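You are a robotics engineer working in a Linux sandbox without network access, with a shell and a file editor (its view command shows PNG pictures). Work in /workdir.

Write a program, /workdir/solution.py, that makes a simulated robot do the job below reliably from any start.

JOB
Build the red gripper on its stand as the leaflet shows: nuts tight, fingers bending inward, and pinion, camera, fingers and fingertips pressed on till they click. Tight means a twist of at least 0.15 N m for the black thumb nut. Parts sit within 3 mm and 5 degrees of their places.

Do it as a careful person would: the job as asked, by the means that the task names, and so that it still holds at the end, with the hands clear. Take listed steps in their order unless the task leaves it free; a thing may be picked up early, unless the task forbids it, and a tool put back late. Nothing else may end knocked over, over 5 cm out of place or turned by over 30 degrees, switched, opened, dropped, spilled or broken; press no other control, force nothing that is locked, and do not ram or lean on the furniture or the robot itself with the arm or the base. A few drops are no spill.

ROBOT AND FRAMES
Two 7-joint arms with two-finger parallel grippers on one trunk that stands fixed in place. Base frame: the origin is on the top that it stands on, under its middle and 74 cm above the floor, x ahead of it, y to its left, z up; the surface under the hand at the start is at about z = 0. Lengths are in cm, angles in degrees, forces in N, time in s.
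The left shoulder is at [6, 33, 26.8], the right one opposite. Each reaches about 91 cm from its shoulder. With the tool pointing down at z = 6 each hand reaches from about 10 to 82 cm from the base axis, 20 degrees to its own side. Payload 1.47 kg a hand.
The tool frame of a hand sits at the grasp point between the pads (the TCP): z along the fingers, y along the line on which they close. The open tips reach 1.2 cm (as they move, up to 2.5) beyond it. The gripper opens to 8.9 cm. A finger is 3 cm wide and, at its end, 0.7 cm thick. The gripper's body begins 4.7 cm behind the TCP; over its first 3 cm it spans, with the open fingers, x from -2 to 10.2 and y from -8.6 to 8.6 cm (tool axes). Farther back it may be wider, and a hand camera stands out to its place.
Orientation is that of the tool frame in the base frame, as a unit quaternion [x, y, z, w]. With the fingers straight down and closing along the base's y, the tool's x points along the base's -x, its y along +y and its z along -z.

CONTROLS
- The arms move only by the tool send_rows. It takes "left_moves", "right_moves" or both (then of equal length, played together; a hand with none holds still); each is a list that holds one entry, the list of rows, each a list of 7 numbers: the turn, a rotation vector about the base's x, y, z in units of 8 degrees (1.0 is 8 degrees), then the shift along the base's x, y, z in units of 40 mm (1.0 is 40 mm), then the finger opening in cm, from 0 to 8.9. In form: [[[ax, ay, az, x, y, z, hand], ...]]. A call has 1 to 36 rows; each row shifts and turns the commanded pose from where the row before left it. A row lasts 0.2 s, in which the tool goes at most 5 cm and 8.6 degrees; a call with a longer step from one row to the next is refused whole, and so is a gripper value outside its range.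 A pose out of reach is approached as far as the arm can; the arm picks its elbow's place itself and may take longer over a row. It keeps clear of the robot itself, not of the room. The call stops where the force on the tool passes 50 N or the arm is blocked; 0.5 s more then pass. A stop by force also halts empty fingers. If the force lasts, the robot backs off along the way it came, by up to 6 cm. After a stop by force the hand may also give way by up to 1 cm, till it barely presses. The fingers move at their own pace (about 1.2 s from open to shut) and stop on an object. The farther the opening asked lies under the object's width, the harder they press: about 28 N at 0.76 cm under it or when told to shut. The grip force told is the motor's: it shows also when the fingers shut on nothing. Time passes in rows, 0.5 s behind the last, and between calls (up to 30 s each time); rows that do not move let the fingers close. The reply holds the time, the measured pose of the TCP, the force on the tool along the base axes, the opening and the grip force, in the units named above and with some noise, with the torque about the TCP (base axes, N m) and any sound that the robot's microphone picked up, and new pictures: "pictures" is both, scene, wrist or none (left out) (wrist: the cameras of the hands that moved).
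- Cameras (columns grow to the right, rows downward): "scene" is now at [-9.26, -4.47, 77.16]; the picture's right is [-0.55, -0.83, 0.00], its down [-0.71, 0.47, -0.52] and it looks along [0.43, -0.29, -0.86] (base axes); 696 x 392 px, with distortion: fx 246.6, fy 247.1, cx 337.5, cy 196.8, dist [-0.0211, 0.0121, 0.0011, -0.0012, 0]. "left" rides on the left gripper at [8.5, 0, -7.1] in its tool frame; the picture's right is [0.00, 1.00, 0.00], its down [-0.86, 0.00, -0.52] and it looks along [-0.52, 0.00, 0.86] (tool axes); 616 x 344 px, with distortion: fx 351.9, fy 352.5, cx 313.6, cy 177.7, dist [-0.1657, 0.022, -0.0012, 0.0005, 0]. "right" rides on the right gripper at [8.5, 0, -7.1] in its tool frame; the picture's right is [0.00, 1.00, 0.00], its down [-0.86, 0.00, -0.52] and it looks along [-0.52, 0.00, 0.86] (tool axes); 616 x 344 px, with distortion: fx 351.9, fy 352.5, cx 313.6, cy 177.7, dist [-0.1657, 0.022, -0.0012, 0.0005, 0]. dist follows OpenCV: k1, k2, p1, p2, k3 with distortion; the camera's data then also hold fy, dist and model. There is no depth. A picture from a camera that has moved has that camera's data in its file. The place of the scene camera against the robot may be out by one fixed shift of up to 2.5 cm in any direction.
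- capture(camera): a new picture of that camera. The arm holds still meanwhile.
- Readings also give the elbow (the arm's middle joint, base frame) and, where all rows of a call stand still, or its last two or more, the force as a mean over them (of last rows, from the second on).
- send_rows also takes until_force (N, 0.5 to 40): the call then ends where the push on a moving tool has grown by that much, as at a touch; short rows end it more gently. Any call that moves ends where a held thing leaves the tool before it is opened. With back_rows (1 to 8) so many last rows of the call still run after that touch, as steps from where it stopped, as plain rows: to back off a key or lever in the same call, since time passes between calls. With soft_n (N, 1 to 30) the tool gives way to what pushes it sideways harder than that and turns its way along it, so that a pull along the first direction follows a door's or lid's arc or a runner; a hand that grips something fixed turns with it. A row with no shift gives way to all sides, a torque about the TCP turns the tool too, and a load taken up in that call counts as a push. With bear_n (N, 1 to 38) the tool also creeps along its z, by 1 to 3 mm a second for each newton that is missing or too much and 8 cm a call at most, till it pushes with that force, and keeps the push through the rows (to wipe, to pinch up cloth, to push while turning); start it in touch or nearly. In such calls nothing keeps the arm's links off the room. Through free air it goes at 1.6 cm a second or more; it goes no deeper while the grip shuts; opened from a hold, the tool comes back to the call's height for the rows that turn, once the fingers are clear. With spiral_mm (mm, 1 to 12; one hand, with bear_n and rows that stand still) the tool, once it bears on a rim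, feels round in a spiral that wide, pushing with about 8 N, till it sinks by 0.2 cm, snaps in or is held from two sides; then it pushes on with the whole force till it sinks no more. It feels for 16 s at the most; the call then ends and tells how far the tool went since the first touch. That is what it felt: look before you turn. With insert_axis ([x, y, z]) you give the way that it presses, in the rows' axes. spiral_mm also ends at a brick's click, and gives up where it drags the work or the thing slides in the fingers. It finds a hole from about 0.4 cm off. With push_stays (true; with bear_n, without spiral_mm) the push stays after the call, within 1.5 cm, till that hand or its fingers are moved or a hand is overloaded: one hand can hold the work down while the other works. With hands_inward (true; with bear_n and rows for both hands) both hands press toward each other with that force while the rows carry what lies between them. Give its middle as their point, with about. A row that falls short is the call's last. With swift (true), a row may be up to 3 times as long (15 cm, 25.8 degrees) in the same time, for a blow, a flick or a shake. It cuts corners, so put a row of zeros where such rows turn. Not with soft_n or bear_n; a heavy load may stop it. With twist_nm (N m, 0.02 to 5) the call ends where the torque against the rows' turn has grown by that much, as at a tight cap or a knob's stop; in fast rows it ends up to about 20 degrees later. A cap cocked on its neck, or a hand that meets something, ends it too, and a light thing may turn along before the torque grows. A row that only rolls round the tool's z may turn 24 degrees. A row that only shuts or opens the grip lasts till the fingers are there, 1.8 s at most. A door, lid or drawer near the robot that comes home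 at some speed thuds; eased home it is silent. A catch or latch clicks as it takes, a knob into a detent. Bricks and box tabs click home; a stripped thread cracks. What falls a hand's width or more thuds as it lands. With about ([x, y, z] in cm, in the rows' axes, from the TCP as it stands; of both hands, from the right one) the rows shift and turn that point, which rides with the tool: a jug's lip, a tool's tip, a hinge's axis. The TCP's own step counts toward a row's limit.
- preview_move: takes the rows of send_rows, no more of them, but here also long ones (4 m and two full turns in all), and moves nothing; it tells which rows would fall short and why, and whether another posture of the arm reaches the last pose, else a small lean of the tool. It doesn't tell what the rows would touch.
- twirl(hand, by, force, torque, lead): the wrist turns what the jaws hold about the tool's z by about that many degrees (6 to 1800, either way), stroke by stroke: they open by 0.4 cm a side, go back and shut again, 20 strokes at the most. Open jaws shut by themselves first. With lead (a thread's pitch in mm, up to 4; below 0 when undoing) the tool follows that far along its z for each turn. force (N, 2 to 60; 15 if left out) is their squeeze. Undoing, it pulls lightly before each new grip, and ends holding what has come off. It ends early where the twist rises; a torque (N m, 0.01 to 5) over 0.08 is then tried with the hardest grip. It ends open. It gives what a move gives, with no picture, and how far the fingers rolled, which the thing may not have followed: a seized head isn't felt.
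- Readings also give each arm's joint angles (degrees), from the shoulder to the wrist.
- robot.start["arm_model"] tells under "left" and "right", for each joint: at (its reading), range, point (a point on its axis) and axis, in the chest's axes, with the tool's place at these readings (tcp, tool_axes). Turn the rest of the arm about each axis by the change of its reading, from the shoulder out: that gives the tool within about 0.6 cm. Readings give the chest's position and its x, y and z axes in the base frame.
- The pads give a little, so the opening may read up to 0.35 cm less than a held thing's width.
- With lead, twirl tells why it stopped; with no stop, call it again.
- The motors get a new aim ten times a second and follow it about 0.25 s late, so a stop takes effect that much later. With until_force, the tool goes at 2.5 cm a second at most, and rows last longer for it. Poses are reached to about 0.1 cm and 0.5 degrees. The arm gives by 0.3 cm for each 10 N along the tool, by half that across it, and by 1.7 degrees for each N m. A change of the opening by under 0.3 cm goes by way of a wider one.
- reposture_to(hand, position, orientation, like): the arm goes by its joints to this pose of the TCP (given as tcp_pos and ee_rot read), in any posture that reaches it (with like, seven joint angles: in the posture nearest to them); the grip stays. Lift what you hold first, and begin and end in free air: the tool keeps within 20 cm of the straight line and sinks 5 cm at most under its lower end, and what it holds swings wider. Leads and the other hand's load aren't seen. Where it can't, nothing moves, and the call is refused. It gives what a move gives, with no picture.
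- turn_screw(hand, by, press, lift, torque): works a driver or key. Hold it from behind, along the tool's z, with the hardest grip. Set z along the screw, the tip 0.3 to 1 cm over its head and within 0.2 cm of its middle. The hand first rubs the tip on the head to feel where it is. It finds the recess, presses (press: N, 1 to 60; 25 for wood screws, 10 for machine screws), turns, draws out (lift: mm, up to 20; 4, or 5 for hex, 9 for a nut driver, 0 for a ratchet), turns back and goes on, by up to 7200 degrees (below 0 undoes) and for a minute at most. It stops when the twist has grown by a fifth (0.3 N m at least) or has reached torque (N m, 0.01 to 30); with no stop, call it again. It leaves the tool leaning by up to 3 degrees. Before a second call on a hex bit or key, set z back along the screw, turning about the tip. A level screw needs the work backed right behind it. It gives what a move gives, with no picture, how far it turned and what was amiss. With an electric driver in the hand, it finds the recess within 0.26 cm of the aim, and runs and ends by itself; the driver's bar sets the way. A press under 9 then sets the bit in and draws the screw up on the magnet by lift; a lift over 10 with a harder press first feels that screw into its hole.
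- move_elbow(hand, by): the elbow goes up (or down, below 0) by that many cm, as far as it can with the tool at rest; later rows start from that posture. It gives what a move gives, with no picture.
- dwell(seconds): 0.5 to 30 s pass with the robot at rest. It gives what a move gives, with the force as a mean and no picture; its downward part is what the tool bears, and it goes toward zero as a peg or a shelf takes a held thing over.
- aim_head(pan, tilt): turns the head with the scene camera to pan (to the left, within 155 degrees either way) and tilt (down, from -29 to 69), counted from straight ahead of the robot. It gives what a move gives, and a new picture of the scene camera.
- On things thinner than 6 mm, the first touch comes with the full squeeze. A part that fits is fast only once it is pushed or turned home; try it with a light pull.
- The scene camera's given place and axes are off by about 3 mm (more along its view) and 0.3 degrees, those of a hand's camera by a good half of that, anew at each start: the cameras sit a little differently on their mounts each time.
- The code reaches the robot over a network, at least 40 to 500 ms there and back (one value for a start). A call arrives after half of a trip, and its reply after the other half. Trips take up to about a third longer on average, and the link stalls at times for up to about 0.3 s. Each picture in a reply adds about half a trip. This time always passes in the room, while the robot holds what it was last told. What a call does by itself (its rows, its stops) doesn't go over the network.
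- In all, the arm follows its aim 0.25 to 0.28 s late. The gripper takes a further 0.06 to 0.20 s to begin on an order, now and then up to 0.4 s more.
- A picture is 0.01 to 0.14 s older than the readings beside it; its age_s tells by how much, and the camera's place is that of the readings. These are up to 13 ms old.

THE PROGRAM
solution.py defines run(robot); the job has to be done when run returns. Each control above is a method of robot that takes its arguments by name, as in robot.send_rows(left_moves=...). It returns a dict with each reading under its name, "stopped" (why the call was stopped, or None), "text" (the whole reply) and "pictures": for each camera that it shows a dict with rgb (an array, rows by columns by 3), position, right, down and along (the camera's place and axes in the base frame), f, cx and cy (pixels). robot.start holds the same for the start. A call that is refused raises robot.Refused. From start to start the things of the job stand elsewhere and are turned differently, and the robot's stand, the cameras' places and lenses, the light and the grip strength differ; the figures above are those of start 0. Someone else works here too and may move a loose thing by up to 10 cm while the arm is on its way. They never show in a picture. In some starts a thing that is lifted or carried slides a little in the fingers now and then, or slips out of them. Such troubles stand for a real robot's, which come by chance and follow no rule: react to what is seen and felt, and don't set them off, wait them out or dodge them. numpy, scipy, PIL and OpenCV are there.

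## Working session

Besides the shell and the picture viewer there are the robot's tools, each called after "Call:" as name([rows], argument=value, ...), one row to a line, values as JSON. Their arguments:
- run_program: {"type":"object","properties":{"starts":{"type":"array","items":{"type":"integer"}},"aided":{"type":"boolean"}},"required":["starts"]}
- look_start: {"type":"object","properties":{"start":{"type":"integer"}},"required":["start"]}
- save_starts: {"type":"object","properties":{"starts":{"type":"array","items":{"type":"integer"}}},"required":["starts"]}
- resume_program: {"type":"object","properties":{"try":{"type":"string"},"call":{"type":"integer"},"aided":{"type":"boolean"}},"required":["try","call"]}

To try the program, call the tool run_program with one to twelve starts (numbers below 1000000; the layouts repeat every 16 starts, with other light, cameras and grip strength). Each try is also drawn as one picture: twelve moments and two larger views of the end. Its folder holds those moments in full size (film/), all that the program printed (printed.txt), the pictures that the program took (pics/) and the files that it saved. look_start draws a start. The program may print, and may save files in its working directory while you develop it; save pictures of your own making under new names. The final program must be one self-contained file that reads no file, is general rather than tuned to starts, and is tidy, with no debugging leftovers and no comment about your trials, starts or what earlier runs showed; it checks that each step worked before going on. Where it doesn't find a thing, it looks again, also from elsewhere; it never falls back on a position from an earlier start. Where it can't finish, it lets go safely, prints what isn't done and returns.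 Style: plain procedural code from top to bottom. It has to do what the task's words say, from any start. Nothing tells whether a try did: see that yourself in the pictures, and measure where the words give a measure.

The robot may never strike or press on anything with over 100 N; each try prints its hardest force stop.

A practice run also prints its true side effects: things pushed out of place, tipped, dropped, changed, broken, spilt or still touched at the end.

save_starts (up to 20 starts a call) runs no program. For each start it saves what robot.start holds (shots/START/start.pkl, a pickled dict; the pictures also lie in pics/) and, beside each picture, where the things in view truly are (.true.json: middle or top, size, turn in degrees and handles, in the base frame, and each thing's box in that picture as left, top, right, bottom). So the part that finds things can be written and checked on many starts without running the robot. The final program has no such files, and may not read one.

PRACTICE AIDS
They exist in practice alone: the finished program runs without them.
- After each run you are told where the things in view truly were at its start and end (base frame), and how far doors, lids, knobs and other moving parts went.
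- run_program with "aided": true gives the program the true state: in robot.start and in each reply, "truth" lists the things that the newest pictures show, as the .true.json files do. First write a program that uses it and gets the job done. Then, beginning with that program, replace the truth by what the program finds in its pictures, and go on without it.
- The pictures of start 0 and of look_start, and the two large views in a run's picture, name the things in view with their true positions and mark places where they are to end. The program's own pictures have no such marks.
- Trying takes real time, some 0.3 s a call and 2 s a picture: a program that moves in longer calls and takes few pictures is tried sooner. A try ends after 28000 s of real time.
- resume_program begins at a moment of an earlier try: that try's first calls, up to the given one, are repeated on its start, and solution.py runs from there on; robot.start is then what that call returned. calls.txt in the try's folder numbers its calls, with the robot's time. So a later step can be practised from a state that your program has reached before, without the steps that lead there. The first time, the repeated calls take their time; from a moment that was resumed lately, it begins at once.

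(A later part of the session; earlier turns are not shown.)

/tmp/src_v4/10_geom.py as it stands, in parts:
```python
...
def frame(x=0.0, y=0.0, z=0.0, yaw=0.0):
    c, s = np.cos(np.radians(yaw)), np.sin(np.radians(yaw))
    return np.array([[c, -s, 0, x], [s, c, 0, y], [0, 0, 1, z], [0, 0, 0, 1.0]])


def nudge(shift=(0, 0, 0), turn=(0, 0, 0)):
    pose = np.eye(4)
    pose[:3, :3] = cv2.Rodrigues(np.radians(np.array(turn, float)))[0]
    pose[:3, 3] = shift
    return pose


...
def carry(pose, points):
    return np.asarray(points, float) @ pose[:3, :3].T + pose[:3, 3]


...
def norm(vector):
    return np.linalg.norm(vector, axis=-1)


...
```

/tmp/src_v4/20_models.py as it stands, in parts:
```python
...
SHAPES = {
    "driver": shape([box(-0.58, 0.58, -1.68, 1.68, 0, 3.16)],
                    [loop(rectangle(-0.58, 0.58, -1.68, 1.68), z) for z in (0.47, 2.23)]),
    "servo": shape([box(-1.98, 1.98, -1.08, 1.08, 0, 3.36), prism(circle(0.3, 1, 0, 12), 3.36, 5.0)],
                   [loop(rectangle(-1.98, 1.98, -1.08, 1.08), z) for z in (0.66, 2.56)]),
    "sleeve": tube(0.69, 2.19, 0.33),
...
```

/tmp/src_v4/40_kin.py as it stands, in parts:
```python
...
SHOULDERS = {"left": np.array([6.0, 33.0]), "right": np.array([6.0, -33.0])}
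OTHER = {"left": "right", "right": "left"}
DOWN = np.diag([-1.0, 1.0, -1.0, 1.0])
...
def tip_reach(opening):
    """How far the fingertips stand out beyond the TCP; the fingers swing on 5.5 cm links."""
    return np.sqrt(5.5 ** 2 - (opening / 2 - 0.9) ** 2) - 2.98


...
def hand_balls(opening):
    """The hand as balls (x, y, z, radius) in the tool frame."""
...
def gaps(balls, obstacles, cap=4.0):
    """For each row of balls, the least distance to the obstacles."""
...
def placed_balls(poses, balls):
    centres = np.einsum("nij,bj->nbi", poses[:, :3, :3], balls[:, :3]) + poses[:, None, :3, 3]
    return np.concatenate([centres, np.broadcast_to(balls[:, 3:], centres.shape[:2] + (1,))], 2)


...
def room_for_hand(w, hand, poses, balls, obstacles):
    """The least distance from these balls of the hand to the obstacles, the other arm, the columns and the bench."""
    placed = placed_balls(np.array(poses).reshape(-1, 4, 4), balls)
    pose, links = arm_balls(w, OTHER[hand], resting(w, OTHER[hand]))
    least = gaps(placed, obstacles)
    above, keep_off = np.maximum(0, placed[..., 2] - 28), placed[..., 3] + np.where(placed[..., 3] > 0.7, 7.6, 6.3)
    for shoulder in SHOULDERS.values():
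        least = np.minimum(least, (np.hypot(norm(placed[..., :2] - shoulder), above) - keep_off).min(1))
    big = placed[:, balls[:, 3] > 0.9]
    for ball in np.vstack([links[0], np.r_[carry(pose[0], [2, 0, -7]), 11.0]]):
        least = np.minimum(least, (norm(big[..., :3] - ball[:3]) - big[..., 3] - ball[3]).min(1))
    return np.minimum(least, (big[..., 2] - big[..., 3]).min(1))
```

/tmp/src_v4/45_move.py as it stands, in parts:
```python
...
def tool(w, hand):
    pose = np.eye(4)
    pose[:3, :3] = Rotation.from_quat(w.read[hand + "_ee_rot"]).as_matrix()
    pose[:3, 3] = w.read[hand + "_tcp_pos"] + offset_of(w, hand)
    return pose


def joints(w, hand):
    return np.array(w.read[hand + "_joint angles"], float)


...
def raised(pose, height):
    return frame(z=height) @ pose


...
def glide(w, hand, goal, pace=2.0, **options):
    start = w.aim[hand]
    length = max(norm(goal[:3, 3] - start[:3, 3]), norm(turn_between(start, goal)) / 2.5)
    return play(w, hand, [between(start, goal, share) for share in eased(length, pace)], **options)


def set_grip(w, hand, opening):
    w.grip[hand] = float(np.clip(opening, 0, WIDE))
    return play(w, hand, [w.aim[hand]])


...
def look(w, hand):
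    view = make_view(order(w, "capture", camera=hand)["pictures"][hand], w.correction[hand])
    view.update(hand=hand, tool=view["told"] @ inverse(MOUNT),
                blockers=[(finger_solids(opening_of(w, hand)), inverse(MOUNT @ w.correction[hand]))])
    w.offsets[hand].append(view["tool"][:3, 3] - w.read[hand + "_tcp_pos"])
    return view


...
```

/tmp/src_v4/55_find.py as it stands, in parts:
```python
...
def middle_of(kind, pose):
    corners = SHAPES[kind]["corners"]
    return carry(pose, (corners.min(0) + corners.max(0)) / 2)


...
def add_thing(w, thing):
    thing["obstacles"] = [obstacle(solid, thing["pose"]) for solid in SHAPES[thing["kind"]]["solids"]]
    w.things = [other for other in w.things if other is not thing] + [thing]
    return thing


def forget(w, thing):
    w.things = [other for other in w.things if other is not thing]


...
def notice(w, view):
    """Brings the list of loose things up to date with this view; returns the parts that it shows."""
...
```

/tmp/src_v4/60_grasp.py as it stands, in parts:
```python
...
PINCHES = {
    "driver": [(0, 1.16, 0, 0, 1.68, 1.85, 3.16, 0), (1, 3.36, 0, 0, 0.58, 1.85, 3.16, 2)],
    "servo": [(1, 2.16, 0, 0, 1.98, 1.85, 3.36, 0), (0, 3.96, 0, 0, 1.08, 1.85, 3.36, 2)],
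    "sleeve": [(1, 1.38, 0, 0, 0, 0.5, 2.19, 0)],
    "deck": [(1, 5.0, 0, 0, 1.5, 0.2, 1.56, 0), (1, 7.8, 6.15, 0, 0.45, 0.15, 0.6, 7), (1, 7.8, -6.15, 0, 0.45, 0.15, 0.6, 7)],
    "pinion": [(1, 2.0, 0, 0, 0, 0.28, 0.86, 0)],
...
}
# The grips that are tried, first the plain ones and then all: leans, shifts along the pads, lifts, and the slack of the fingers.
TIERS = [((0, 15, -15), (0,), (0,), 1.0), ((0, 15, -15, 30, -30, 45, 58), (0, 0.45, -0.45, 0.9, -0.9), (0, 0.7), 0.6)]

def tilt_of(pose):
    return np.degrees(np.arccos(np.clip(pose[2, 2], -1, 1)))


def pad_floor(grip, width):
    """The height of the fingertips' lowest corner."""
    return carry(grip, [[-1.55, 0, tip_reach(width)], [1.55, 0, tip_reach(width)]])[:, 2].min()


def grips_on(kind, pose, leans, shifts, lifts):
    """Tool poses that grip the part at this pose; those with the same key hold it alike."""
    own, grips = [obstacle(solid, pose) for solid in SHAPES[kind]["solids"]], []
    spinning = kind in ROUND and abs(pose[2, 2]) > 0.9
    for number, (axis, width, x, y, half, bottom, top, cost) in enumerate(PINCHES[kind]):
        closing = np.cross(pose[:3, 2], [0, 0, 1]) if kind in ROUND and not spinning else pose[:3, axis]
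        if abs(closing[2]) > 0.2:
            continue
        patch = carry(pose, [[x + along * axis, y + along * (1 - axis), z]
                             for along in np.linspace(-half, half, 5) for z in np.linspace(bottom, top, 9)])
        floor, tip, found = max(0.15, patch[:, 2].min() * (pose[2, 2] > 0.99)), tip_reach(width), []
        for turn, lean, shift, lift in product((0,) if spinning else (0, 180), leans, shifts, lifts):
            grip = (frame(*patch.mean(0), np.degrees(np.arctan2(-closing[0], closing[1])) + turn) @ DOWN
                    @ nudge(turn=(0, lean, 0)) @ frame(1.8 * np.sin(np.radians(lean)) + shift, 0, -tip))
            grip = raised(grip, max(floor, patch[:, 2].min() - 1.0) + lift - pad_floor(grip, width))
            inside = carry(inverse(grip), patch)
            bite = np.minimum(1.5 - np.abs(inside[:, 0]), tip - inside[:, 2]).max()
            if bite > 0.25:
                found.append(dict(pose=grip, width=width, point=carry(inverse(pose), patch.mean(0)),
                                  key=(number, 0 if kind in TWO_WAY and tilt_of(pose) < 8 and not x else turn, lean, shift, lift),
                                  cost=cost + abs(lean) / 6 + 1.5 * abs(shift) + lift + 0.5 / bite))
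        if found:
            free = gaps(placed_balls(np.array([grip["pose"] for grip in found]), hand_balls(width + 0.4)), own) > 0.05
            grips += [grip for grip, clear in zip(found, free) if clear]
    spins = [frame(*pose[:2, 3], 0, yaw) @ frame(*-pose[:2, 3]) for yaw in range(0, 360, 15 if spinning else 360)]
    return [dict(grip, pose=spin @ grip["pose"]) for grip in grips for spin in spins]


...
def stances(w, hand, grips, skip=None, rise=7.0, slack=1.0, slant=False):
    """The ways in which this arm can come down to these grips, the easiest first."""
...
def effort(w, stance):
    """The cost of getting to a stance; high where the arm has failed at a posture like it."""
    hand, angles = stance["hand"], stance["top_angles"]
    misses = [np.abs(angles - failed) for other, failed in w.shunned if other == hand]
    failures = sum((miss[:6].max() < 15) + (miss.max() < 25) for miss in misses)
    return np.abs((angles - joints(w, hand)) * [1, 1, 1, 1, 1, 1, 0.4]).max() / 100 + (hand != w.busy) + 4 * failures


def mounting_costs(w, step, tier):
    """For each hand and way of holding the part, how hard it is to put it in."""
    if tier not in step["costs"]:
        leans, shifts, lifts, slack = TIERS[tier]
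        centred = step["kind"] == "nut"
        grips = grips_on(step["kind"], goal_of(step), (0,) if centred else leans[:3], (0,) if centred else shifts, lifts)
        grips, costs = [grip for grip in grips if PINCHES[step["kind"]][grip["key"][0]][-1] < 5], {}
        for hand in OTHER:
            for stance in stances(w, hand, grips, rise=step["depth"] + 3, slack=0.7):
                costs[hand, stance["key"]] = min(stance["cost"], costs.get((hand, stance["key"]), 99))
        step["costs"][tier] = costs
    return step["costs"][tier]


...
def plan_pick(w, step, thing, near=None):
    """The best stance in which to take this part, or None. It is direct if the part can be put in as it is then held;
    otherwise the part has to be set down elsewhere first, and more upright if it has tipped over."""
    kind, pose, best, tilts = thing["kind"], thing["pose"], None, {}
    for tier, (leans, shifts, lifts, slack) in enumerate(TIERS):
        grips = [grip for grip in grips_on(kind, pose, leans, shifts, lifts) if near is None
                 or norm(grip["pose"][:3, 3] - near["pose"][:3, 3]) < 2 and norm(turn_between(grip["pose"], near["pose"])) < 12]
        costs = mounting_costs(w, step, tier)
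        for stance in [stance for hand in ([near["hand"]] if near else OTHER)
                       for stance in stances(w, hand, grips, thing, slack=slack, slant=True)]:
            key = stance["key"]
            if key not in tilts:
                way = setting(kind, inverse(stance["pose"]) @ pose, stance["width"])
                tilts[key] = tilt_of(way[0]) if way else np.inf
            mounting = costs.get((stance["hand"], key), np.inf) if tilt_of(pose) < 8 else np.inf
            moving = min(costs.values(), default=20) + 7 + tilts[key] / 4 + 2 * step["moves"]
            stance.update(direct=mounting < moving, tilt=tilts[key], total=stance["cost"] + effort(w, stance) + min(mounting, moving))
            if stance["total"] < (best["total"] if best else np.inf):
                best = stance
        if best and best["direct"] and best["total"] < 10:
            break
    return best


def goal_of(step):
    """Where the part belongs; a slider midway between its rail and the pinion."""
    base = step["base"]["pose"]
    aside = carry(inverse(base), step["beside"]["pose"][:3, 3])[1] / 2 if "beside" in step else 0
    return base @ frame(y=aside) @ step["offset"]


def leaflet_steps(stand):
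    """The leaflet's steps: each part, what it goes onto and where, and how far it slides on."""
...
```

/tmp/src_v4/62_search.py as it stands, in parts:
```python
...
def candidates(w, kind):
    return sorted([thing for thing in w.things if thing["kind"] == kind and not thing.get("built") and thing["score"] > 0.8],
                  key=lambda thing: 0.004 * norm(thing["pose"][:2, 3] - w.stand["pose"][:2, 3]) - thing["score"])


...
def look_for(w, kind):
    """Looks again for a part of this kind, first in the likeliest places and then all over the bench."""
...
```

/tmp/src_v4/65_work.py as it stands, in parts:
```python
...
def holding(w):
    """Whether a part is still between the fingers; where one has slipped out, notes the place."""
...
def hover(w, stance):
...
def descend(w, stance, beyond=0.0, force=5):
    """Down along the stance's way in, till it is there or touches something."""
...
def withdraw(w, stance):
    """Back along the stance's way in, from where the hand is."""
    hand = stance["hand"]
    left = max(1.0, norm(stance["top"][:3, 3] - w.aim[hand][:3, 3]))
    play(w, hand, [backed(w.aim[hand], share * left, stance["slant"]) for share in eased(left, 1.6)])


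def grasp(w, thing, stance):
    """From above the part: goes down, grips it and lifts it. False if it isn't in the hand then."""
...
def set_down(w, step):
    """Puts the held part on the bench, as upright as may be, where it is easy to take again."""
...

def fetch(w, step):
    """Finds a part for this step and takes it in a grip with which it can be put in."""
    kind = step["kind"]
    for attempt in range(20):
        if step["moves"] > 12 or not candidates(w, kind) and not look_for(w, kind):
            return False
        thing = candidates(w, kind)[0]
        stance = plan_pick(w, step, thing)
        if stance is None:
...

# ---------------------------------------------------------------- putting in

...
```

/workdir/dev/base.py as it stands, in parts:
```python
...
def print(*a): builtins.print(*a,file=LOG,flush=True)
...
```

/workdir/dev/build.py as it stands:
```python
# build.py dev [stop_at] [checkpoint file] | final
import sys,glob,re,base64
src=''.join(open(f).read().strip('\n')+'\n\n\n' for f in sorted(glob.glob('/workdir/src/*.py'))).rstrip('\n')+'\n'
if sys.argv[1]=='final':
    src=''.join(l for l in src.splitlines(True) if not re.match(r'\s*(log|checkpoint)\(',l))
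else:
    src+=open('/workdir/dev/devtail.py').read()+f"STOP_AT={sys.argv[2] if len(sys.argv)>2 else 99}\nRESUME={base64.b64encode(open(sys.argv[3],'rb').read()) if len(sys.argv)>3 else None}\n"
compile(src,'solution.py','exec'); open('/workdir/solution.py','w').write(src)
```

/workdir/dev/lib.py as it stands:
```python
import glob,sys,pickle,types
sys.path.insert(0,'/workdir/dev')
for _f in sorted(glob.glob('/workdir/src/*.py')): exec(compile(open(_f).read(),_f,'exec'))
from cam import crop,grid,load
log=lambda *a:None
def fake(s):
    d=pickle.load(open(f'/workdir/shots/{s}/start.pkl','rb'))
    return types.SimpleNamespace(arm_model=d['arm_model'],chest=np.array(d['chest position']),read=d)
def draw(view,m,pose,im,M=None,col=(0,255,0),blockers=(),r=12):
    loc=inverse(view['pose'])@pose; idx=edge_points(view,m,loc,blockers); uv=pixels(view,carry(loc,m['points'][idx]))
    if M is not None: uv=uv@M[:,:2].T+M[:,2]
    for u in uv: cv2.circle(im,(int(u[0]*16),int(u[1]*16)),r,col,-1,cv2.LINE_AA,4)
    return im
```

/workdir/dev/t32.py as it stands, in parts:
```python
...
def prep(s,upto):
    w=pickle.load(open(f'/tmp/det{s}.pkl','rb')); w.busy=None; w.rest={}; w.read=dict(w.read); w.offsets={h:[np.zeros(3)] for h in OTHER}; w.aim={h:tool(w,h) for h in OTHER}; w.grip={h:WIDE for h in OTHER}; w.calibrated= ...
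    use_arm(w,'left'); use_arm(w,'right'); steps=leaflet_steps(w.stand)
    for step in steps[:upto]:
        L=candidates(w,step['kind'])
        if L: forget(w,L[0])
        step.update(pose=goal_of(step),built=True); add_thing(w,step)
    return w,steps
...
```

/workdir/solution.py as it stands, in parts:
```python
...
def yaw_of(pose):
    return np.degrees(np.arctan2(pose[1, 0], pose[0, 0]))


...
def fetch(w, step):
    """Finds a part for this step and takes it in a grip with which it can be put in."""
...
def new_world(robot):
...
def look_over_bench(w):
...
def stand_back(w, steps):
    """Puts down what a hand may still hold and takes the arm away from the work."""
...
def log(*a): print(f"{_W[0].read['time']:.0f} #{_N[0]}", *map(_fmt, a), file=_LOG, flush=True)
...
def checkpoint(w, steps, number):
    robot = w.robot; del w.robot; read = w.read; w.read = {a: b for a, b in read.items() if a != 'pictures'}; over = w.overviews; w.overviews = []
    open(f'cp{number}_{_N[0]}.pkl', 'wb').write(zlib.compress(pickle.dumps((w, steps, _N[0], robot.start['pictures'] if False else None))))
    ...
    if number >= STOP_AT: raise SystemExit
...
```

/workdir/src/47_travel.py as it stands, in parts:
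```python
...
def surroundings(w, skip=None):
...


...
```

```bash
cd /workdir && cat > dev/t33.py <<'EOF'
exec(open('/workdir/dev/sv.py').read())
obs=[(-58,-30,180,9.408,None),(-58,-45,180,9.696,None),(0,-30,180,10.03,None),(-90,-30,180,8.52,None),(0,-15,180,11.74,None),
(-60,0,180,13.266,9.5),(-60,-15,180,10.112,9.5),(-60,30,0,11.965,9.5),(-60,-30,180,10.144,9.5),(-60,45,0,10.446,9.5),(-60,58,0,10.206,9.5),(-85,-15,180,10.192,9.5),(-85,-30,180,9.5,9.5),(-85,45,0,9.731,9.5),(-85,58,0,9.532,9.5)]
H=hand_balls(2.6)
for bearing,lean,turn,r,z in obs:
    d=frame(yaw=bearing)[:3,0]; mk=lambda r,z: frame(*(r*d[:2]),z,bearing+turn)@DOWN@nudge(turn=(0,lean,0))
    if z is None: z=0.4-pad_floor(mk(10,0),2.6)
    B=placed_balls(mk(r,z)[None],H)[0]; sm=H[:,3]<=0.9
    out=f'{bearing} {lean} r{r} z{z:.1f} '
    for a in (0,0.7,1.0,1.4):
        g=norm(B[:,:2]-[a,0])-B[:,3]; k=np.flatnonzero(sm)[g[sm].argmin()]; j=np.flatnonzero(~sm)[g[~sm].argmin()]
        out+=f'| a={a}: {g[k]:.2f}@{B[k,2]:.1f} big {g[j]:.2f}@{B[j,2]:.0f} tcp {norm(r*d[:2]-[a,0]):.2f}'
    print(out)
EOF
python3 dev/t33.py
```

```text
-58 -30 r9.408 z3.3 | a=0: 7.09@2.1 big 8.27@13 tcp 9.41| a=0.7: 6.62@2.1 big 7.92@13 tcp 9.06| a=1.0: 6.43@2.1 big 7.78@13 tcp 8.92| a=1.4: 6.19@2.1 big 7.60@13 tcp 8.75
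-58 -45 r9.696 z3.3 | a=0: 7.13@2.6 big 11.09@13 tcp 9.70| a=0.7: 6.65@2.6 big 10.73@13 tcp 9.34| a=1.0: 6.46@2.6 big 10.59@13 tcp 9.21| a=1.4: 6.22@2.6 big 10.36@5 tcp 9.03
0 -30 r10.03 z3.3 | a=0: 7.70@2.1 big 8.89@13 tcp 10.03| a=0.7: 7.02@2.1 big 8.19@13 tcp 9.33| a=1.0: 6.72@2.1 big 7.89@13 tcp 9.03| a=1.4: 6.33@2.1 big 7.49@13 tcp 8.63
-90 -30 r8.52 z3.3 | a=0: 6.23@2.1 big 7.38@13 tcp 8.52| a=0.7: 6.09@2.1 big 7.41@13 tcp 8.55| a=1.0: 6.05@2.1 big 7.44@13 tcp 8.58| a=1.4: 6.03@2.1 big 7.49@13 tcp 8.63
0 -15 r11.74 z3.2 | a=0: 9.78@1.4 big 8.01@13 tcp 11.74| a=0.7: 9.09@1.4 big 7.31@13 tcp 11.04| a=1.0: 8.79@1.4 big 7.01@13 tcp 10.74| a=1.4: 8.40@1.4 big 6.61@13 tcp 10.34
-60 0 r13.266 z9.5 | a=0: 11.80@7.3 big 7.07@18 tcp 13.27| a=0.7: 11.39@7.3 big 6.74@18 tcp 12.93| a=1.0: 11.22@7.3 big 6.61@18 tcp 12.80| a=1.4: 11.00@7.3 big 6.45@18 tcp 12.62
-60 -15 r10.112 z9.5 | a=0: 8.17@7.7 big 6.38@19 tcp 10.11| a=0.7: 7.73@7.7 big 6.06@19 tcp 9.78| a=1.0: 7.56@7.7 big 5.93@19 tcp 9.65| a=1.4: 7.33@7.7 big 5.78@19 tcp 9.49
-60 30 r11.965 z9.5 | a=0: 9.60@8.2 big 5.77@21 tcp 11.96| a=0.7: 9.17@8.2 big 5.45@21 tcp 11.63| a=1.0: 9.00@8.2 big 5.32@21 tcp 11.50| a=1.4: 8.78@8.2 big 5.17@21 tcp 11.33
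-60 -30 r10.144 z9.5 | a=0: 7.81@8.2 big 9.01@19 tcp 10.14| a=0.7: 7.37@8.2 big 8.67@19 tcp 9.81| a=1.0: 7.19@8.2 big 8.54@19 tcp 9.68| a=1.4: 6.96@8.2 big 8.38@19 tcp 9.52
-60 45 r10.446 z9.5 | a=0: 7.86@8.8 big 7.47@22 tcp 10.45| a=0.7: 7.41@8.8 big 7.14@22 tcp 10.11| a=1.0: 7.23@8.8 big 7.01@22 tcp 9.98| a=1.4: 7.01@8.8 big 6.85@22 tcp 9.82
-60 58 r10.206 z9.5 | a=0: 7.54@9.4 big 10.06@22 tcp 10.21| a=0.7: 7.09@9.4 big 9.73@22 tcp 9.87| a=1.0: 6.91@9.4 big 9.60@22 tcp 9.74| a=1.4: 6.68@9.4 big 9.43@22 tcp 9.58
-85 -15 r10.192 z9.5 | a=0: 8.25@7.7 big 6.46@19 tcp 10.19| a=0.7: 8.09@7.7 big 6.43@19 tcp 10.15| a=1.0: 8.04@7.7 big 6.44@19 tcp 10.15| a=1.4: 7.98@7.7 big 6.46@19 tcp 10.17
-85 -30 r9.5 z9.5 | a=0: 7.18@8.2 big 8.36@19 tcp 9.50| a=0.7: 7.00@8.2 big 8.33@19 tcp 9.46| a=1.0: 6.94@8.2 big 8.32@19 tcp 9.47| a=1.4: 6.89@8.2 big 8.34@19 tcp 9.48
-85 45 r9.731 z9.5 | a=0: 7.16@8.8 big 6.75@22 tcp 9.73| a=0.7: 6.98@8.8 big 6.72@22 tcp 9.70| a=1.0: 6.92@8.8 big 6.72@22 tcp 9.70| a=1.4: 6.86@8.8 big 6.74@22 tcp 9.71
-85 58 r9.532 z9.5 | a=0: 6.88@9.4 big 9.39@22 tcp 9.53| a=0.7: 6.70@9.4 big 9.35@22 tcp 9.50| a=1.0: 6.64@9.4 big 9.35@22 tcp 9.50| a=1.4: 6.58@9.4 big 9.35@22 tcp 9.51
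```

```bash
cd /workdir && python3 - <<'EOF'
p='src/40_kin.py'; s=open(p).read()
old=s[s.index("    above, keep_off = np.maximum(0, placed[..., 2] - 28)"):s.index("    big = placed[:, balls[:, 3] > 0.9]")]
new='''    above, radii = np.maximum(0, placed[..., 2] - 28), placed[..., 3]
    zones = [((0, 0), np.where(radii > 0.7, 7.6, 6.3)), ((1.4, 0), np.minimum(5.85 + 0.1 * placed[..., 2], 6.7))]
    for shoulder, (shift, keep_off) in product(SHOULDERS.values(), zones):
        least = np.minimum(least, (np.hypot(norm(placed[..., :2] - shoulder - shift), above) - radii - keep_off).min(1))
'''
s=s.replace(old,new); open(p,'w').write(s)
p='src/60_grasp.py'; s=open(p).read()
old=s[s.index("# The grips that are tried, first"):s.index("def tilt_of")]
new='''# The grips that are tried: the plain ones, then many more, and last of all those with the very tips, for a part in a corner.
# Each has leans, shifts along the pads, lifts, the slack of the fingers and how far the pads must reach over the patch.
TIERS = [((0, 15, -15), (0,), (0,), 1.0, 0.25),
         ((0, 15, -15, 30, -30, 45, 58), (0, 0.45, -0.45, 0.9, -0.9), (0, 0.7), 0.6, 0.25),
         ((26, -26, 32, -32), np.arange(-1.2, 1.3, 0.15), (-0.25,), 0.5, -0.1)]


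'''
s=s.replace(old,new)
s=s.replace("def grips_on(kind, pose, leans, shifts, lifts):","def grips_on(kind, pose, leans, shifts, lifts, least_bite):")
s=s.replace("grip = raised(grip, max(floor, patch[:, 2].min() - 1.0) + lift - pad_floor(grip, width))","grip = raised(grip, max(0.05, max(floor, patch[:, 2].min() - 1.0) + lift) - pad_floor(grip, width))")
s=s.replace("if bite > 0.25:","if bite > least_bite:")
s=s.replace("+ lift + 0.5 / bite))","+ abs(lift) + (0.5 / bite if bite > 0.25 else 17 - 60 * bite)))")
s=s.replace('''        leans, shifts, lifts, slack = TIERS[tier]
''','''        leans, shifts, lifts, slack, bite = TIERS[tier]
''')
s=s.replace("(0,) if centred else shifts, lifts)","(0,) if centred else shifts, lifts, bite)")
s=s.replace('''    for tier, (leans, shifts, lifts, slack) in enumerate(TIERS):
        grips = [grip for grip in grips_on(kind, pose, leans, shifts, lifts) if near is None''','''    for tier, (leans, shifts, lifts, slack, bite) in enumerate(TIERS):
        if best and (tier == 2 or best["direct"] and best["total"] < 10):
            break
        grips = [grip for grip in grips_on(kind, pose, leans, shifts, lifts, bite) if near is None''')
s=s.replace("        costs = mounting_costs(w, step, tier)\n","        costs = mounting_costs(w, step, tier) if tier < 2 else {}\n")
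s=s.replace('''        if best and best["direct"] and best["total"] < 10:
            break
    return best''','''    return best''')
open(p,'w').write(s)
EOF
cat > dev/t33.py <<'EOF'
import sys; sys.argv=sys.argv+['x']
exec(open('/workdir/dev/t32.py').read())
w,steps=prep(11,7); step=steps[7]; t=candidates(w,'pinion')[0]
for at in ((10.13,26.38),(10.25,26.15),(10.3,26.1),(10.35,26.05)):
  t['pose']=frame(*at); add_thing(w,t)
  near=[o for o in w.things if not o.get('built') and o is not t and norm(o['pose'][:3,3]-t['pose'][:3,3])<12]
  all_=w.things
  for rem in ([],near):
    w.things=[o for o in all_ if all(o is not r for r in rem)]
    t0=time.time(); p=plan_pick(w,step,t); print(at,[r['kind'] for r in rem], p and (p['hand'],p['key'],p['angles'].round(),round(p['room'],2),round(p['total'],1),p['direct'],p['tilt'],norm(p['pose'][:2,3]-SHOULDERS['left']),p['pose'][:3,2]),time.time()-t0)
  w.things=all_
EOF
python3 dev/t33.py
```

```text
(10.13, 26.38) [] None 1.1775569915771484
(10.13, 26.38) ['camera', 'finger'] None 0.6419618129730225
(10.25, 26.15) [] ('right', (0, 0, -26, np.float64(1.1999999999999986), -0.25), array([ 85.,  30.,   0., 117.,  54.,  18.,  95.]), np.float64(0.1), np.float64(64.5), np.False_, np.float64(0.0), np.float64(9.534340868254384), array([-0.22,  0.38, -0.9 ])) 0.89821457862854
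(10.25, 26.15) ['camera', 'finger'] ('right', (0, 0, -26, np.float64(1.1999999999999986), -0.25), array([ 85.,  30.,   0., 117.,  54.,  18.,  95.]), np.float64(0.1), np.float64(64.5), np.False_, np.float64(0.0), np.float64(9.534340868254384), array([-0.22,  0.38, -0.9 ])) 0.7662642002105713
(10.3, 26.1) [] ('right', (0, 0, -26, np.float64(1.1999999999999986), -0.25), array([ 85.,  30.,   0., 117.,  54.,  18.,  95.]), np.float64(0.17), np.float64(63.3), np.False_, np.float64(0.0), np.float64(9.603122343699743), array([-0.22,  0.38, -0.9 ])) 0.9202048778533936
(10.3, 26.1) ['camera', 'finger'] ('right', (0, 0, -32, np.float64(0.8999999999999988), -0.25), array([ 84.,  30.,   0., 117.,  73.,  19.,  77.]), np.float64(0.08), np.float64(62.1), np.False_, np.float64(0.0), np.float64(9.4188023271316), array([-0.26,  0.46, -0.85])) 0.7720978260040283
(10.35, 26.05) [] ('right', (0, 0, -26, np.float64(1.0499999999999987), -0.25), array([ 85.,  30.,   0., 117.,  54.,  18.,  95.]), np.float64(0.11), np.float64(60.7), np.False_, np.float64(0.0), np.float64(9.537174949720475), array([-0.22,  0.38, -0.9 ])) 0.9431724548339844
(10.35, 26.05) ['camera', 'finger'] ('right', (0, 0, -32, np.float64(0.8999999999999988), -0.25), array([ 84.,  30.,   0., 117.,  73.,  19.,  77.]), np.float64(0.15), np.float64(60.6), np.False_, np.float64(0.0), np.float64(9.487620945317301), array([-0.26,  0.46, -0.85])) 0.7640821933746338
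```

```bash
cd /workdir && sed -i 's/np.arange(-1.2, 1.3, 0.15), (-0.25,), 0.5, -0.1)/np.arange(-1.5, 1.6, 0.15), (-0.25,), 0.5, -0.2)/' src/60_grasp.py && cat > dev/x7.py <<'EOF'

def run(robot):
  try:
    w = new_world(robot); _W[0]=w
    look_over_bench(w); steps=leaflet_steps(w.stand); steps[1]['pose']=goal_of(steps[1]); checkpoint(w,steps,0)
    if abs(yaw_of(w.bench)+90)<5: step=steps[7]
    else:
        step=steps[11]; _c=candidates
        globals()['candidates']=lambda w,kind:[t for t in _c(w,kind) if t['pose'][0,3]<0 or step['moves'] and t['merit']==0.9 or step['moves'] and t['sharpness']>14]
    log('RESULT',fetch(w,step)); stand_back(w,steps[steps.index(step):] if False else [step])
  except Exception: log(traceback.format_exc())
  log('END')
EOF
python3 dev/build.py dev && cat dev/x7.py >> solution.py
```

```text
(no output)
```

Call:
run_program(starts=[11,15])

```text
start 11: the program ran to its end; ended at 176 s after 84 calls; force stops 0; side effects: none; picture: runs/020_start11/film.png
truly, at the start (base frame, cm): motor driver middle [36.5, 18.4, 1.6], turned 75.0 degrees; spacer sleeve middle [28.2, 40.6, 1.1], turned -104.0 degrees; spacer sleeve middle [17.5, 8.1, 1.1], turned -109.0 degrees; spacer sleeve middle [23.5, 29.5, 1.1], turned -11.0 degrees; spacer sleeve middle [26.0, 56.6, 1.1], turned 35.0 degrees; guide deck middle [33.0, 29.9, 0.8], turned 110.0 degrees; slotted cover middle [29.1, -2.8, 0.7], turned -68.0 degrees; toothed slider middle [21.7, 49.1, 1.6], turned -149.0 degrees; toothed slider middle [30.1, -23.3, 1.6], turned 94.0 degrees; black thumb nut middle [8.3, -22.0, 1.0], turned 92.0 degrees; black thumb nut middle [30.7, 11.3, 1.0], turned -10.0 degrees; black thumb nut middle [4.2, 8.8, 1.0],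 turned 116.0 degrees; black thumb nut middle [42.5, -5.3, 1.0], turned 122.0 degrees; brass pinion middle [10.3, 26.1, 0.5], turned -155.0 degrees; gripper finger middle [10.7, 20.6, 2.9], turned -103.0 degrees; rubber fingertip middle [6.9, -16.4, 1.0], turned 152.0 degrees
truly, at the end (base frame, cm): servo motor middle [7.3, 50.9, 2.5], turned -14.0 degrees; motor driver middle [36.5, 18.4, 1.6], turned 75.0 degrees; spacer sleeve middle [28.2, 40.6, 1.1], turned -104.0 degrees; spacer sleeve middle [17.5, 8.1, 1.1], turned -109.0 degrees; spacer sleeve middle [23.5, 29.5, 1.1], turned -11.0 degrees; guide deck middle [33.0, 29.9, 0.8], turned 110.0 degrees; slotted cover middle [29.1, -2.8, 0.7], turned -68.0 degrees; toothed slider middle [21.7, 49.1, 1.6], turned -149.0 degrees; toothed slider middle [30.1, -23.3, 1.6], turned 94.0 degrees; black thumb nut middle [8.3, -22.0, 1.0], turned 92.0 degrees; black thumb nut middle [30.7, 11.3, 1.0], turned -10.0 degrees; black thumb nut middle [4.2, 8.8, 1.0], turned 116.0 degrees; black thumb nut middle [42.5, -5.3, 1.0], turned 122.0 degrees; brass pinion middle [10.3, 26.7, 0.5], turned -156.0 degrees; gripper finger middle [10.7, 20.6, 2.9], turned -103.0 degrees; rubber fingertip middle [6.9, -16.4, 1.0], turned 152.0 degrees

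start 15: the program ran to its end; ended at 201 s after 70 calls; force stops 0; side effects: none; picture: runs/020_start15/film.png
truly, at the start (base frame, cm): servo motor middle [29.6, 3.1, 2.5], turned 175.0 degrees; motor driver middle [35.3, 24.0, 1.6], turned -107.0 degrees; spacer sleeve middle [43.6, 25.4, 1.1], turned 99.0 degrees; spacer sleeve middle [47.1, 18.8, 1.1], turned 82.0 degrees; spacer sleeve middle [61.0, 43.0, 1.1], turned 159.0 degrees; spacer sleeve middle [13.3, 22.2, 1.1], turned 23.0 degrees; guide deck middle [35.6, 45.0, 0.8], turned 106.0 degrees; slotted cover middle [18.6, -25.2, 0.7], turned 18.0 degrees; toothed slider middle [47.9, 28.1, 1.6], turned -54.0 degrees; toothed slider middle [18.4, 17.1, 1.6], turned 68.0 degrees; black thumb nut middle [27.5, 32.0, 1.0], turned -27.0 degrees; black thumb nut middle [-6.9, -6.0, 1.0], turned 174.0 degrees; black thumb nut middle [31.3, 9.1, 1.0], turned 65.0 degrees; black thumb nut middle [8.4, -10.2, 1.0], turned -132.0 degrees; brass pinion middle [46.9, 37.9, 0.5], turned 129.0 degrees; gripper finger middle [46.3, 12.1, 2.9], turned -31.0 degrees
truly, at the end (base frame, cm): servo motor middle [29.6, 3.1, 2.5], turned 175.0 degrees; motor driver middle [35.3, 24.0, 1.6], turned -107.0 degrees; spacer sleeve middle [43.6, 25.4, 1.1], turned 99.0 degrees; spacer sleeve middle [47.1, 18.8, 1.1], turned 82.0 degrees; spacer sleeve middle [61.0, 43.0, 1.1], turned 159.0 degrees; spacer sleeve middle [13.3, 22.2, 1.1], turned 23.0 degrees; guide deck middle [35.6, 45.0, 0.8], turned 106.0 degrees; slotted cover middle [18.6, -25.2, 0.7], turned 18.0 degrees; toothed slider middle [47.9, 28.1, 1.6], turned -54.0 degrees; toothed slider middle [18.4, 17.1, 1.6], turned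 68.0 degrees; black thumb nut middle [27.5, 32.0, 1.0], turned -27.0 degrees; black thumb nut middle [39.9, 6.1, 1.0], turned -65.0 degrees; black thumb nut middle [31.3, 9.1, 1.0], turned 65.0 degrees; black thumb nut middle [8.4, -10.2, 1.0], turned -132.0 degrees; brass pinion middle [46.9, 37.9, 0.5], turned 129.0 degrees; gripper finger middle [46.3, 12.1, 2.9], turned -31.0 degrees
```

```bash
cd /workdir && cut -c1-220 runs/020_start11/log.txt; cut -c1-220 runs/020_start15/log.txt
```

```text
58 #33 === STEP 0 driver cpu 17.203
58 #33 fetch pinion right [10.205 26.425] 0.000 1.438 (0 0 -26 1.500 -0.250) [ 84  31   0 116  53  20  93] False 70.690 0.118
89 #42 calibrate right 3 [ 0.079  0.218 -0.066  0.019  0.064  0.017  0.085  0.124 -0.194] 0.729 [24.152 17.075  0.   ]
92 #45   seen (([10.359 26.168] 0.700 0.564 0.250))
97 #46   down True [ 0.339 -0.426  1.912]
100 #47 fetch pinion right [10.359 26.168] 0.000 1.164 (0 0 -26 1.200 -0.250) [ 84  31   0 116  53  20  93] False 65.815 0.148
102 #49   seen (([10.276 26.144] 0.841 0.539 0.250))
107 #50   down False [ 0.035 -0.053  0.   ]
108 #51   grip 0.150 0.800 (0.900 0.200 2.300)
112 #53 fetch pinion right [10.276 26.144] 0.000 1.210 (0 0 -26 1.200 -0.250) [ 85  30   0 117  54  18  96] False 70.423 0.122
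114 #55   seen (([10.211 26.414] 0.776 0.592 0.243))
114 #55 fetch pinion right [10.211 26.414] 0.000 1.223 (0 0 -26 1.500 -0.250) [ 84  30   0 117  54  19  95] False 77.756 0.130
116 #57   seen (([10.221 26.387] 0.793 0.608 0.250))
123 #58   down False [ 0.101  0.06  -0.017]
124 #59   grip 0.080 0.800 (0.400 -1.300 3.600)
128 #61 fetch pinion right [10.221 26.387] 0.000 1.254 (0 0 -26 1.500 -0.250) [ 84  31   0 116  53  20  93] False 81.522 0.159
132 #64   seen (([10.188 26.647] 0.700 0.646 0.210))
132 #64 no pick pinion [10.188 26.647]
132 #64 no pick pinion [10.188 26.647]
146 #70   peer pinion [10.188 26.647  0.   ] True
146 #70 no pick pinion [10.318 26.571]
146 #70 no pick pinion [10.318 26.571]
150 #72   peer pinion [10.318 26.571  0.   ] True
150 #72 no pick pinion [10.33  26.667]
150 #72 no pick pinion [10.33  26.667]
154 #74   peer pinion [10.33  26.667  0.   ] True
154 #74 no pick pinion [10.271 26.57 ]
154 #74 no pick pinion [10.271 26.57 ]
158 #76   peer pinion [10.271 26.57   0.   ] True
158 #76 no pick pinion [10.335 26.691]
158 #76 no pick pinion [10.335 26.691]
162 #78   peer pinion [10.335 26.691  0.   ] True
162 #78 no pick pinion [10.28  26.647]
162 #78 no pick pinion [10.28  26.647]
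165 #80   peer pinion [10.28  26.647  0.   ] True
165 #80 no pick pinion [10.316 26.627]
165 #80 no pick pinion [10.316 26.627]
169 #82   peer pinion [10.316 26.627  0.   ] True
169 #82 no pick pinion [10.307 26.592]
169 #82 RESULT False
176 #84 END
8 #3   no way right [  43   19    4   81   -1   80 -133] [-100  -21    0   79    0  122    0] 0
12 #4   no way right [  43   20    5   73   -2   87 -133] [-100  -21    0   79    0  122    0] 1
46 #20   no way left [-44  23  -2  76   1  63  -1] [142  47   0  34 -18  98  84] 0
73 #31   no way right [ 43 -44   2 138 -16  88  96] [138 -24   0 125  18  80 -95] 0
73 #31   no way right [ 43 -44   2 138 -16  88  96] [144  -5   0 108 -18  78  93] 0
73 #31   no way right [ 43 -44   2 138 -16  88  96] [141  -5   0 108  18  78 -93] 0
73 #31   no way right [ 43 -44   2 138 -16  88  96] [150 -38   0 139   0  61   0] 0
73 #31   no way right [ 43 -44   2 138 -16  88  96] [135 -38   0 139   0  61   0] 0
84 #33 === STEP 0 driver cpu 30.939
84 #33 fetch nut right [-6.412 -6.065] 0.000 1.224 (0 0 -15 0 0) [ 111  -11    0  171  -48   11 -102] False 23.224 0.752
117 #40 calibrate right 3 [-0.001  0.057  0.068 -0.061 -0.047 -0.024 -0.165 -0.562  0.079] 0.721 [29.547 15.51   0.   ]
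134 #46   seen (([-6.884 -5.987] 0.787 0.692 0.000))
142 #48   down False [-0.001  0.018  0.004]
144 #49   grip 1.940 25.900 (0.800 0.200 -0.600)
144 #50   load nut [ 0.066  0.032  0.    -0.     0.    -0.   ] 0.674
148 #51 set down nut [40.  6.  0.] 0.000 [ 46  34   0 102   9  58  25] -2.595 -17.923
169 #58 fetch nut right [40.  6.] 0.000 1.300 (0 0 0 0 0) [ 49  26   0 118   0  37 -26] True 4.156 4.000
174 #61   seen (([39.93  6.  ] 0.814 0.773 0.000))
180 #62   down False [ 0.01  -0.005 -0.043]
181 #63   grip 1.950 25.900 (-0.700 -0.100 0.000)
181 #64   load nut [ 0.011  0.037 -0.    -0.     0.    -0.   ] 0.519
185 #65 RESULT True
185 #65 set down nut [40.  6.  0.] 0.000 [ 49  26   0 118   0  36 -26] -2.571 -18.623
196 #69   no way right [ 49  18   0 116   0  46 -26] [-100  -21    0   79    0  122    0] 0
201 #70 END
```

```bash
cd /workdir && cp /tmp/src_v4/60_grasp.py src/60_grasp.py && python3 - <<'EOF'
p='src/60_grasp.py'; s=open(p).read()
s=s.replace('''def goal_of(step):''','''def plan_push(w, thing):
    """The best stance from which the side of the shut fingers can push this part to where it has more room, or None."""
    corners, obstacles, pushes = carry(thing["pose"], SHAPES[thing["kind"]]["corners"]), surroundings(w, thing), []
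    middle, tip = middle_of(thing["kind"], thing["pose"]), tip_reach(0)
    for yaw, turn, lean in product(range(0, 360, 10), (0, 180), (0, 45, -45)):
        way = frame(yaw=yaw)[:3, 0]
        room = gaps(np.array([np.c_[corners + gone * way, np.zeros(len(corners))] for gone in range(6)]), obstacles)
        spot = middle + way * (((corners - middle) @ way).min() - 2)
        pose = frame(*spot[:2], 1.1 if lean else 0.2, yaw + turn) @ DOWN @ nudge(turn=(lean, 0, 0)) @ frame(z=0.55 * bool(lean) - tip)
        if room.min() > min(0.3, room[0] - 0.1) and room[-1] > room[0] + 0.8:
            pushes.append(dict(pose=pose, width=0, shove=5.4 * way, cost=-4 * room[-1]))
    options = [stance for hand in OTHER for stance in stances(w, hand, pushes, thing, slack=0, slant=True)]
    for stance in sorted(options, key=lambda stance: stance["cost"] + effort(w, stance)):
        path = [nudge(share * stance["shove"]) @ pose for share in np.linspace(0, 1, 5) for pose in (stance["pose"], stance["top"])]
        if room_for_hand(w, stance["hand"], path, hand_balls(0), obstacles).min() > 0.08:
            return stance
    return None


def goal_of(step):''')
open(p,'w').write(s)
p='src/65_work.py'; s=open(p).read()
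old=s[s.index('def fetch(w, step):'):s.index('# ---------------------------------------------------------------- putting in')]
new='''def doubt(w, thing):
    thing.update(score=thing["score"] - 0.3, merit=thing["merit"] - 0.5)
    w.hints.append((thing["kind"], thing["pose"][:3, 3]))


def inspect(w, thing, stance):
    """Goes to above the part and looks at it from there; returns it as it is then seen, or None."""
    if not hover(w, stance):
        return None
    seen = [part for part in notice(w, look(w, stance["hand"])) if part["kind"] == thing["kind"]
            and norm(middle_of(part["kind"], part["pose"]) - middle_of(thing["kind"], thing["pose"])) < 1.5]
    log("  seen", [(t["pose"][:2, 3], t["agreement"], t["support"], t["marks"]) for t in seen])
    if not seen:
        doubt(w, thing)
        w.shunned.append((stance["hand"], stance["top_angles"]))
    return seen[0] if seen else None


def at_hand(w, stance):
    return stance["hand"] == w.busy and np.abs(stance["top_angles"] - joints(w, w.busy)).max() < 35


def pick_up(w, step, thing, stance):
    """Takes the part in about this stance; returns the exact one, or None if the part isn't in the hand."""
    log("fetch", thing["kind"], stance["hand"], thing["pose"][:2, 3], tilt_of(thing["pose"]), thing["score"], stance["key"], stance["angles"], stance["direct"], stance["total"], stance["room"])
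    seen = inspect(w, thing, stance)
    exact = seen and plan_pick(w, step, seen, stance)
    return exact if exact and exact["total"] < stance["total"] + 4 and at_hand(w, exact) and grasp(w, seen, exact) else None


def push_out(w, thing, stance):
    log("push", thing["kind"], stance["hand"], thing["pose"][:2, 3], stance["shove"], stance["pose"][:3, 2], stance["angles"], stance["room"])
    seen = inspect(w, thing, stance)
    stance = seen and plan_push(w, seen)
    if stance and at_hand(w, stance):
        hand = stance["hand"]
        set_grip(w, hand, 0)
        if descend(w, stance)["stopped"]:
            w.shunned.append((hand, stance["top_angles"]))
        else:
            glide(w, hand, nudge(stance["shove"]) @ stance["pose"], 0.4, until_force=5)
            log("  pushed", tool(w, hand)[:3, 3] - stance["pose"][:3, 3], w.read["stopped"])
            add_thing(w, dict(seen, pose=nudge(0.92 * (tool(w, hand) - stance["pose"])[:3, 3] * [1, 1, 0]) @ seen["pose"], merit=0.9, sharpness=0))
            forget(w, seen)
        withdraw(w, stance)


def make_room(w, step, thing):
    """For a part that can't be gripped where it lies: puts a neighbour aside, or pushes it out. False if neither would help."""
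    things, distance = w.things, lambda other: norm(other["pose"][:2, 3] - thing["pose"][:2, 3])
    near = sorted([other for other in things if other["kind"] in PINCHES and not other.get("built") and 0 < distance(other) < 14], key=distance)
    for count in range(len(near) + 1):
        w.things = [other for other in things if all(other is not gone for gone in near[:count])]
        stance = plan_pick(w, step, thing) or plan_push(w, thing)
        w.things = things
        if stance and not count:
            push_out(w, thing, stance)
            return True
        if stance:
            errand = dict(kind=near[count - 1]["kind"], costs={tier: {} for tier in range(len(TIERS))}, moves=0)
            stance = plan_pick(w, errand, near[count - 1])
            if stance and pick_up(w, errand, near[count - 1], stance):
                set_down(w, errand)
            return stance is not None
    return False


def fetch(w, step):
    """Finds a part for this step and takes it in a grip with which it can be put in."""
    kind = step["kind"]
    for _ in range(24):
        if w.held or step["moves"] > 12 or not candidates(w, kind) and not look_for(w, kind):
            return False
        thing = candidates(w, kind)[0]
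        stance = plan_pick(w, step, thing)
        if stance:
            stance = pick_up(w, step, thing, stance)
            if stance and (stance["direct"] or not set_down(w, step)) and holding(w):
                return True
        elif thing["sharpness"] < 11 or not make_room(w, step, thing):
            log("no pick", kind, thing["pose"][:2, 3])
            doubt(w, thing)
    return False


'''
s=s.replace(old,new); open(p,'w').write(s)
EOF
cat > dev/t33.py <<'EOF'
import sys; sys.argv=sys.argv+['x']
exec(open('/workdir/dev/t32.py').read())
w,steps=prep(11,7); step=steps[7]; t=candidates(w,'pinion')[0]
for at in ((10.13,26.38),(10.3,26.1),(10.3,26.7)):
  t['pose']=frame(*at); add_thing(w,t)
  near=sorted([o for o in w.things if not o.get('built') and o is not t and norm(o['pose'][:3,3]-t['pose'][:3,3])<12],key=lambda o:norm(o['pose'][:3,3]-t['pose'][:3,3]))
  all_=w.things
  for rem in ([],near[:1],near):
    w.things=[o for o in all_ if all(o is not r for r in rem)]
    t0=time.time(); p=plan_push(w,t); print(at,[r['kind'] for r in rem], p and (p['hand'],p['shove'],p['angles'].round(),round(p['room'],2),round(p['cost'],1),p['pose'][:3,2],p['pose'][:3,0]),time.time()-t0)
    if p:
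        forget(w,t); q=plan_pick(w,step,dict(kind='pinion',pose=nudge(0.92*p['shove'])@t['pose'])); print('    then',q and (q['hand'],q['key'],q['room'],q['total']))
  w.things=all_
EOF
python3 dev/t33.py
```

```text
(10.13, 26.38) [] None 0.15152502059936523
(10.13, 26.38) ['finger'] None 0.20137262344360352
(10.13, 26.38) ['finger', 'camera'] ('left', array([5.07, 1.85, 0.  ]), array([ 73.,  -1.,   0., 166.,   3.,  60., -89.]), np.float64(0.31), np.float64(-4.6), array([-0.24,  0.66, -0.71]), array([-0.94, -0.34,  0.  ])) 0.18198132514953613
    then ('left', (0, 0, 58, 0, 0), np.float64(0.371650750271467), np.float64(35.9826710841567))
(10.3, 26.1) [] None 0.15169835090637207
(10.3, 26.1) ['finger'] ('right', array([5.32, 0.94, 0.  ]), array([ 89.,  30.,   0., 117., 147.,  14., 115.]), np.float64(0.12), np.float64(-0.9), array([-0.12,  0.7 , -0.71]), array([-0.98, -0.17,  0.  ])) 0.2167665958404541
    then ('left', (0, 0, 45, 0, 0), np.float64(0.4347663892517808), np.float64(32.31612837464317))
(10.3, 26.1) ['finger', 'camera'] ('left', array([5.07, 1.85, 0.  ]), array([ 73.,  -1.,   0., 165.,   2.,  60., -89.]), np.float64(0.62), np.float64(-6.8), array([-0.24,  0.66, -0.71]), array([-0.94, -0.34,  0.  ])) 0.18898487091064453
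    then ('left', (0, 0, 58, 0, 0), np.float64(0.5186192879681244), np.float64(35.41391713218421))
(10.3, 26.7) [] None 0.15385890007019043
(10.3, 26.7) ['finger'] None 0.19370484352111816
(10.3, 26.7) ['finger', 'camera'] None 0.18371033668518066
```

```bash
cd /workdir && python3 - <<'EOF'
p='src/60_grasp.py'; s=open(p).read()
s=s.replace("for gone in range(6)]), obstacles)\n","for gone in range(9)]), obstacles)\n        room = room[:room.argmax() + 1]\n")
s=s.replace("shove=5.4 * way, cost=-4 * room[-1]","shove=(len(room) - 0.6) * way, cost=-4 * room[-1]")
open(p,'w').write(s)
EOF
python3 dev/t33.py; python3 dev/build.py dev && cat dev/x7.py >> solution.py
```

```text
(10.13, 26.38) [] None 0.21725940704345703
(10.13, 26.38) ['finger'] None 0.2664480209350586
(10.13, 26.38) ['finger', 'camera'] None 0.23817801475524902
(10.3, 26.1) [] None 0.21659564971923828
(10.3, 26.1) ['finger'] ('right', array([4.33, 0.76, 0.  ]), array([ 89.,  30.,   0., 117., 147.,  14., 115.]), np.float64(0.12), np.float64(-1.5), array([-0.12,  0.7 , -0.71]), array([-0.98, -0.17,  0.  ])) 0.28635621070861816
    then ('left', (0, 0, 45, 0, 0), np.float64(0.2425128998745718), np.float64(34.30048968551655))
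(10.3, 26.1) ['finger', 'camera'] ('left', array([5.07, 1.85, 0.  ]), array([ 73.,  -1.,   0., 165.,   2.,  60., -89.]), np.float64(0.62), np.float64(-6.8), array([-0.24,  0.66, -0.71]), array([-0.94, -0.34,  0.  ])) 0.24475550651550293
    then ('left', (0, 0, 58, 0, 0), np.float64(0.5186192879681244), np.float64(35.41391713218421))
(10.3, 26.7) [] None 0.2068796157836914
(10.3, 26.7) ['finger'] None 0.23141694068908691
(10.3, 26.7) ['finger', 'camera'] None 0.20759797096252441
```

Call:
run_program(starts=[11])

```text
start 11: the program ran to its end; ended at 336 s after 150 calls; force stops 0; side effects: none; picture: runs/021_start11/film.png
truly, at the start (base frame, cm): motor driver middle [36.5, 18.4, 1.6], turned 75.0 degrees; spacer sleeve middle [28.2, 40.6, 1.1], turned -104.0 degrees; spacer sleeve middle [17.5, 8.1, 1.1], turned -109.0 degrees; spacer sleeve middle [23.5, 29.5, 1.1], turned -11.0 degrees; spacer sleeve middle [26.0, 56.6, 1.1], turned 35.0 degrees; guide deck middle [33.0, 29.9, 0.8], turned 110.0 degrees; slotted cover middle [29.1, -2.8, 0.7], turned -68.0 degrees; toothed slider middle [21.7, 49.1, 1.6], turned -149.0 degrees; toothed slider middle [30.1, -23.3, 1.6], turned 94.0 degrees; black thumb nut middle [8.3, -22.0, 1.0], turned 92.0 degrees; black thumb nut middle [30.7, 11.3, 1.0], turned -10.0 degrees; black thumb nut middle [4.2, 8.8, 1.0], turned 116.0 degrees; black thumb nut middle [42.5, -5.3, 1.0], turned 122.0 degrees; brass pinion middle [10.3, 26.1, 0.5], turned -155.0 degrees; gripper finger middle [10.7, 20.6, 2.9], turned -103.0 degrees; rubber fingertip middle [6.9, -16.4, 1.0], turned 152.0 degrees
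truly, at the end (base frame, cm): motor driver middle [36.5, 18.4, 1.6], turned 75.0 degrees; spacer sleeve middle [28.2, 40.6, 1.1], turned -104.0 degrees; spacer sleeve middle [17.5, 8.1, 1.1], turned -109.0 degrees; spacer sleeve middle [23.5, 29.5, 1.1], turned -11.0 degrees; spacer sleeve middle [26.0, 56.6, 1.1], turned 35.0 degrees; guide deck middle [33.0, 29.9, 0.8], turned 110.0 degrees; slotted cover middle [29.1, -2.8, 0.7], turned -68.0 degrees; toothed slider middle [21.7, 49.1, 1.6], turned -149.0 degrees; toothed slider middle [30.1, -23.3, 1.6], turned 94.0 degrees; black thumb nut middle [8.3, -22.0, 1.0], turned 92.0 degrees; black thumb nut middle [30.7, 11.3, 1.0], turned -10.0 degrees; black thumb nut middle [4.2, 8.8, 1.0], turned 116.0 degrees; black thumb nut middle [42.5, -5.3, 1.0], turned 122.0 degrees; brass pinion middle [50.1, -32.0, 0.5], turned 35.0 degrees; gripper finger middle [44.0, -20.0, 2.9], turned -29.0 degrees; rubber fingertip middle [6.9, -16.4, 1.0], turned 152.0 degrees
```

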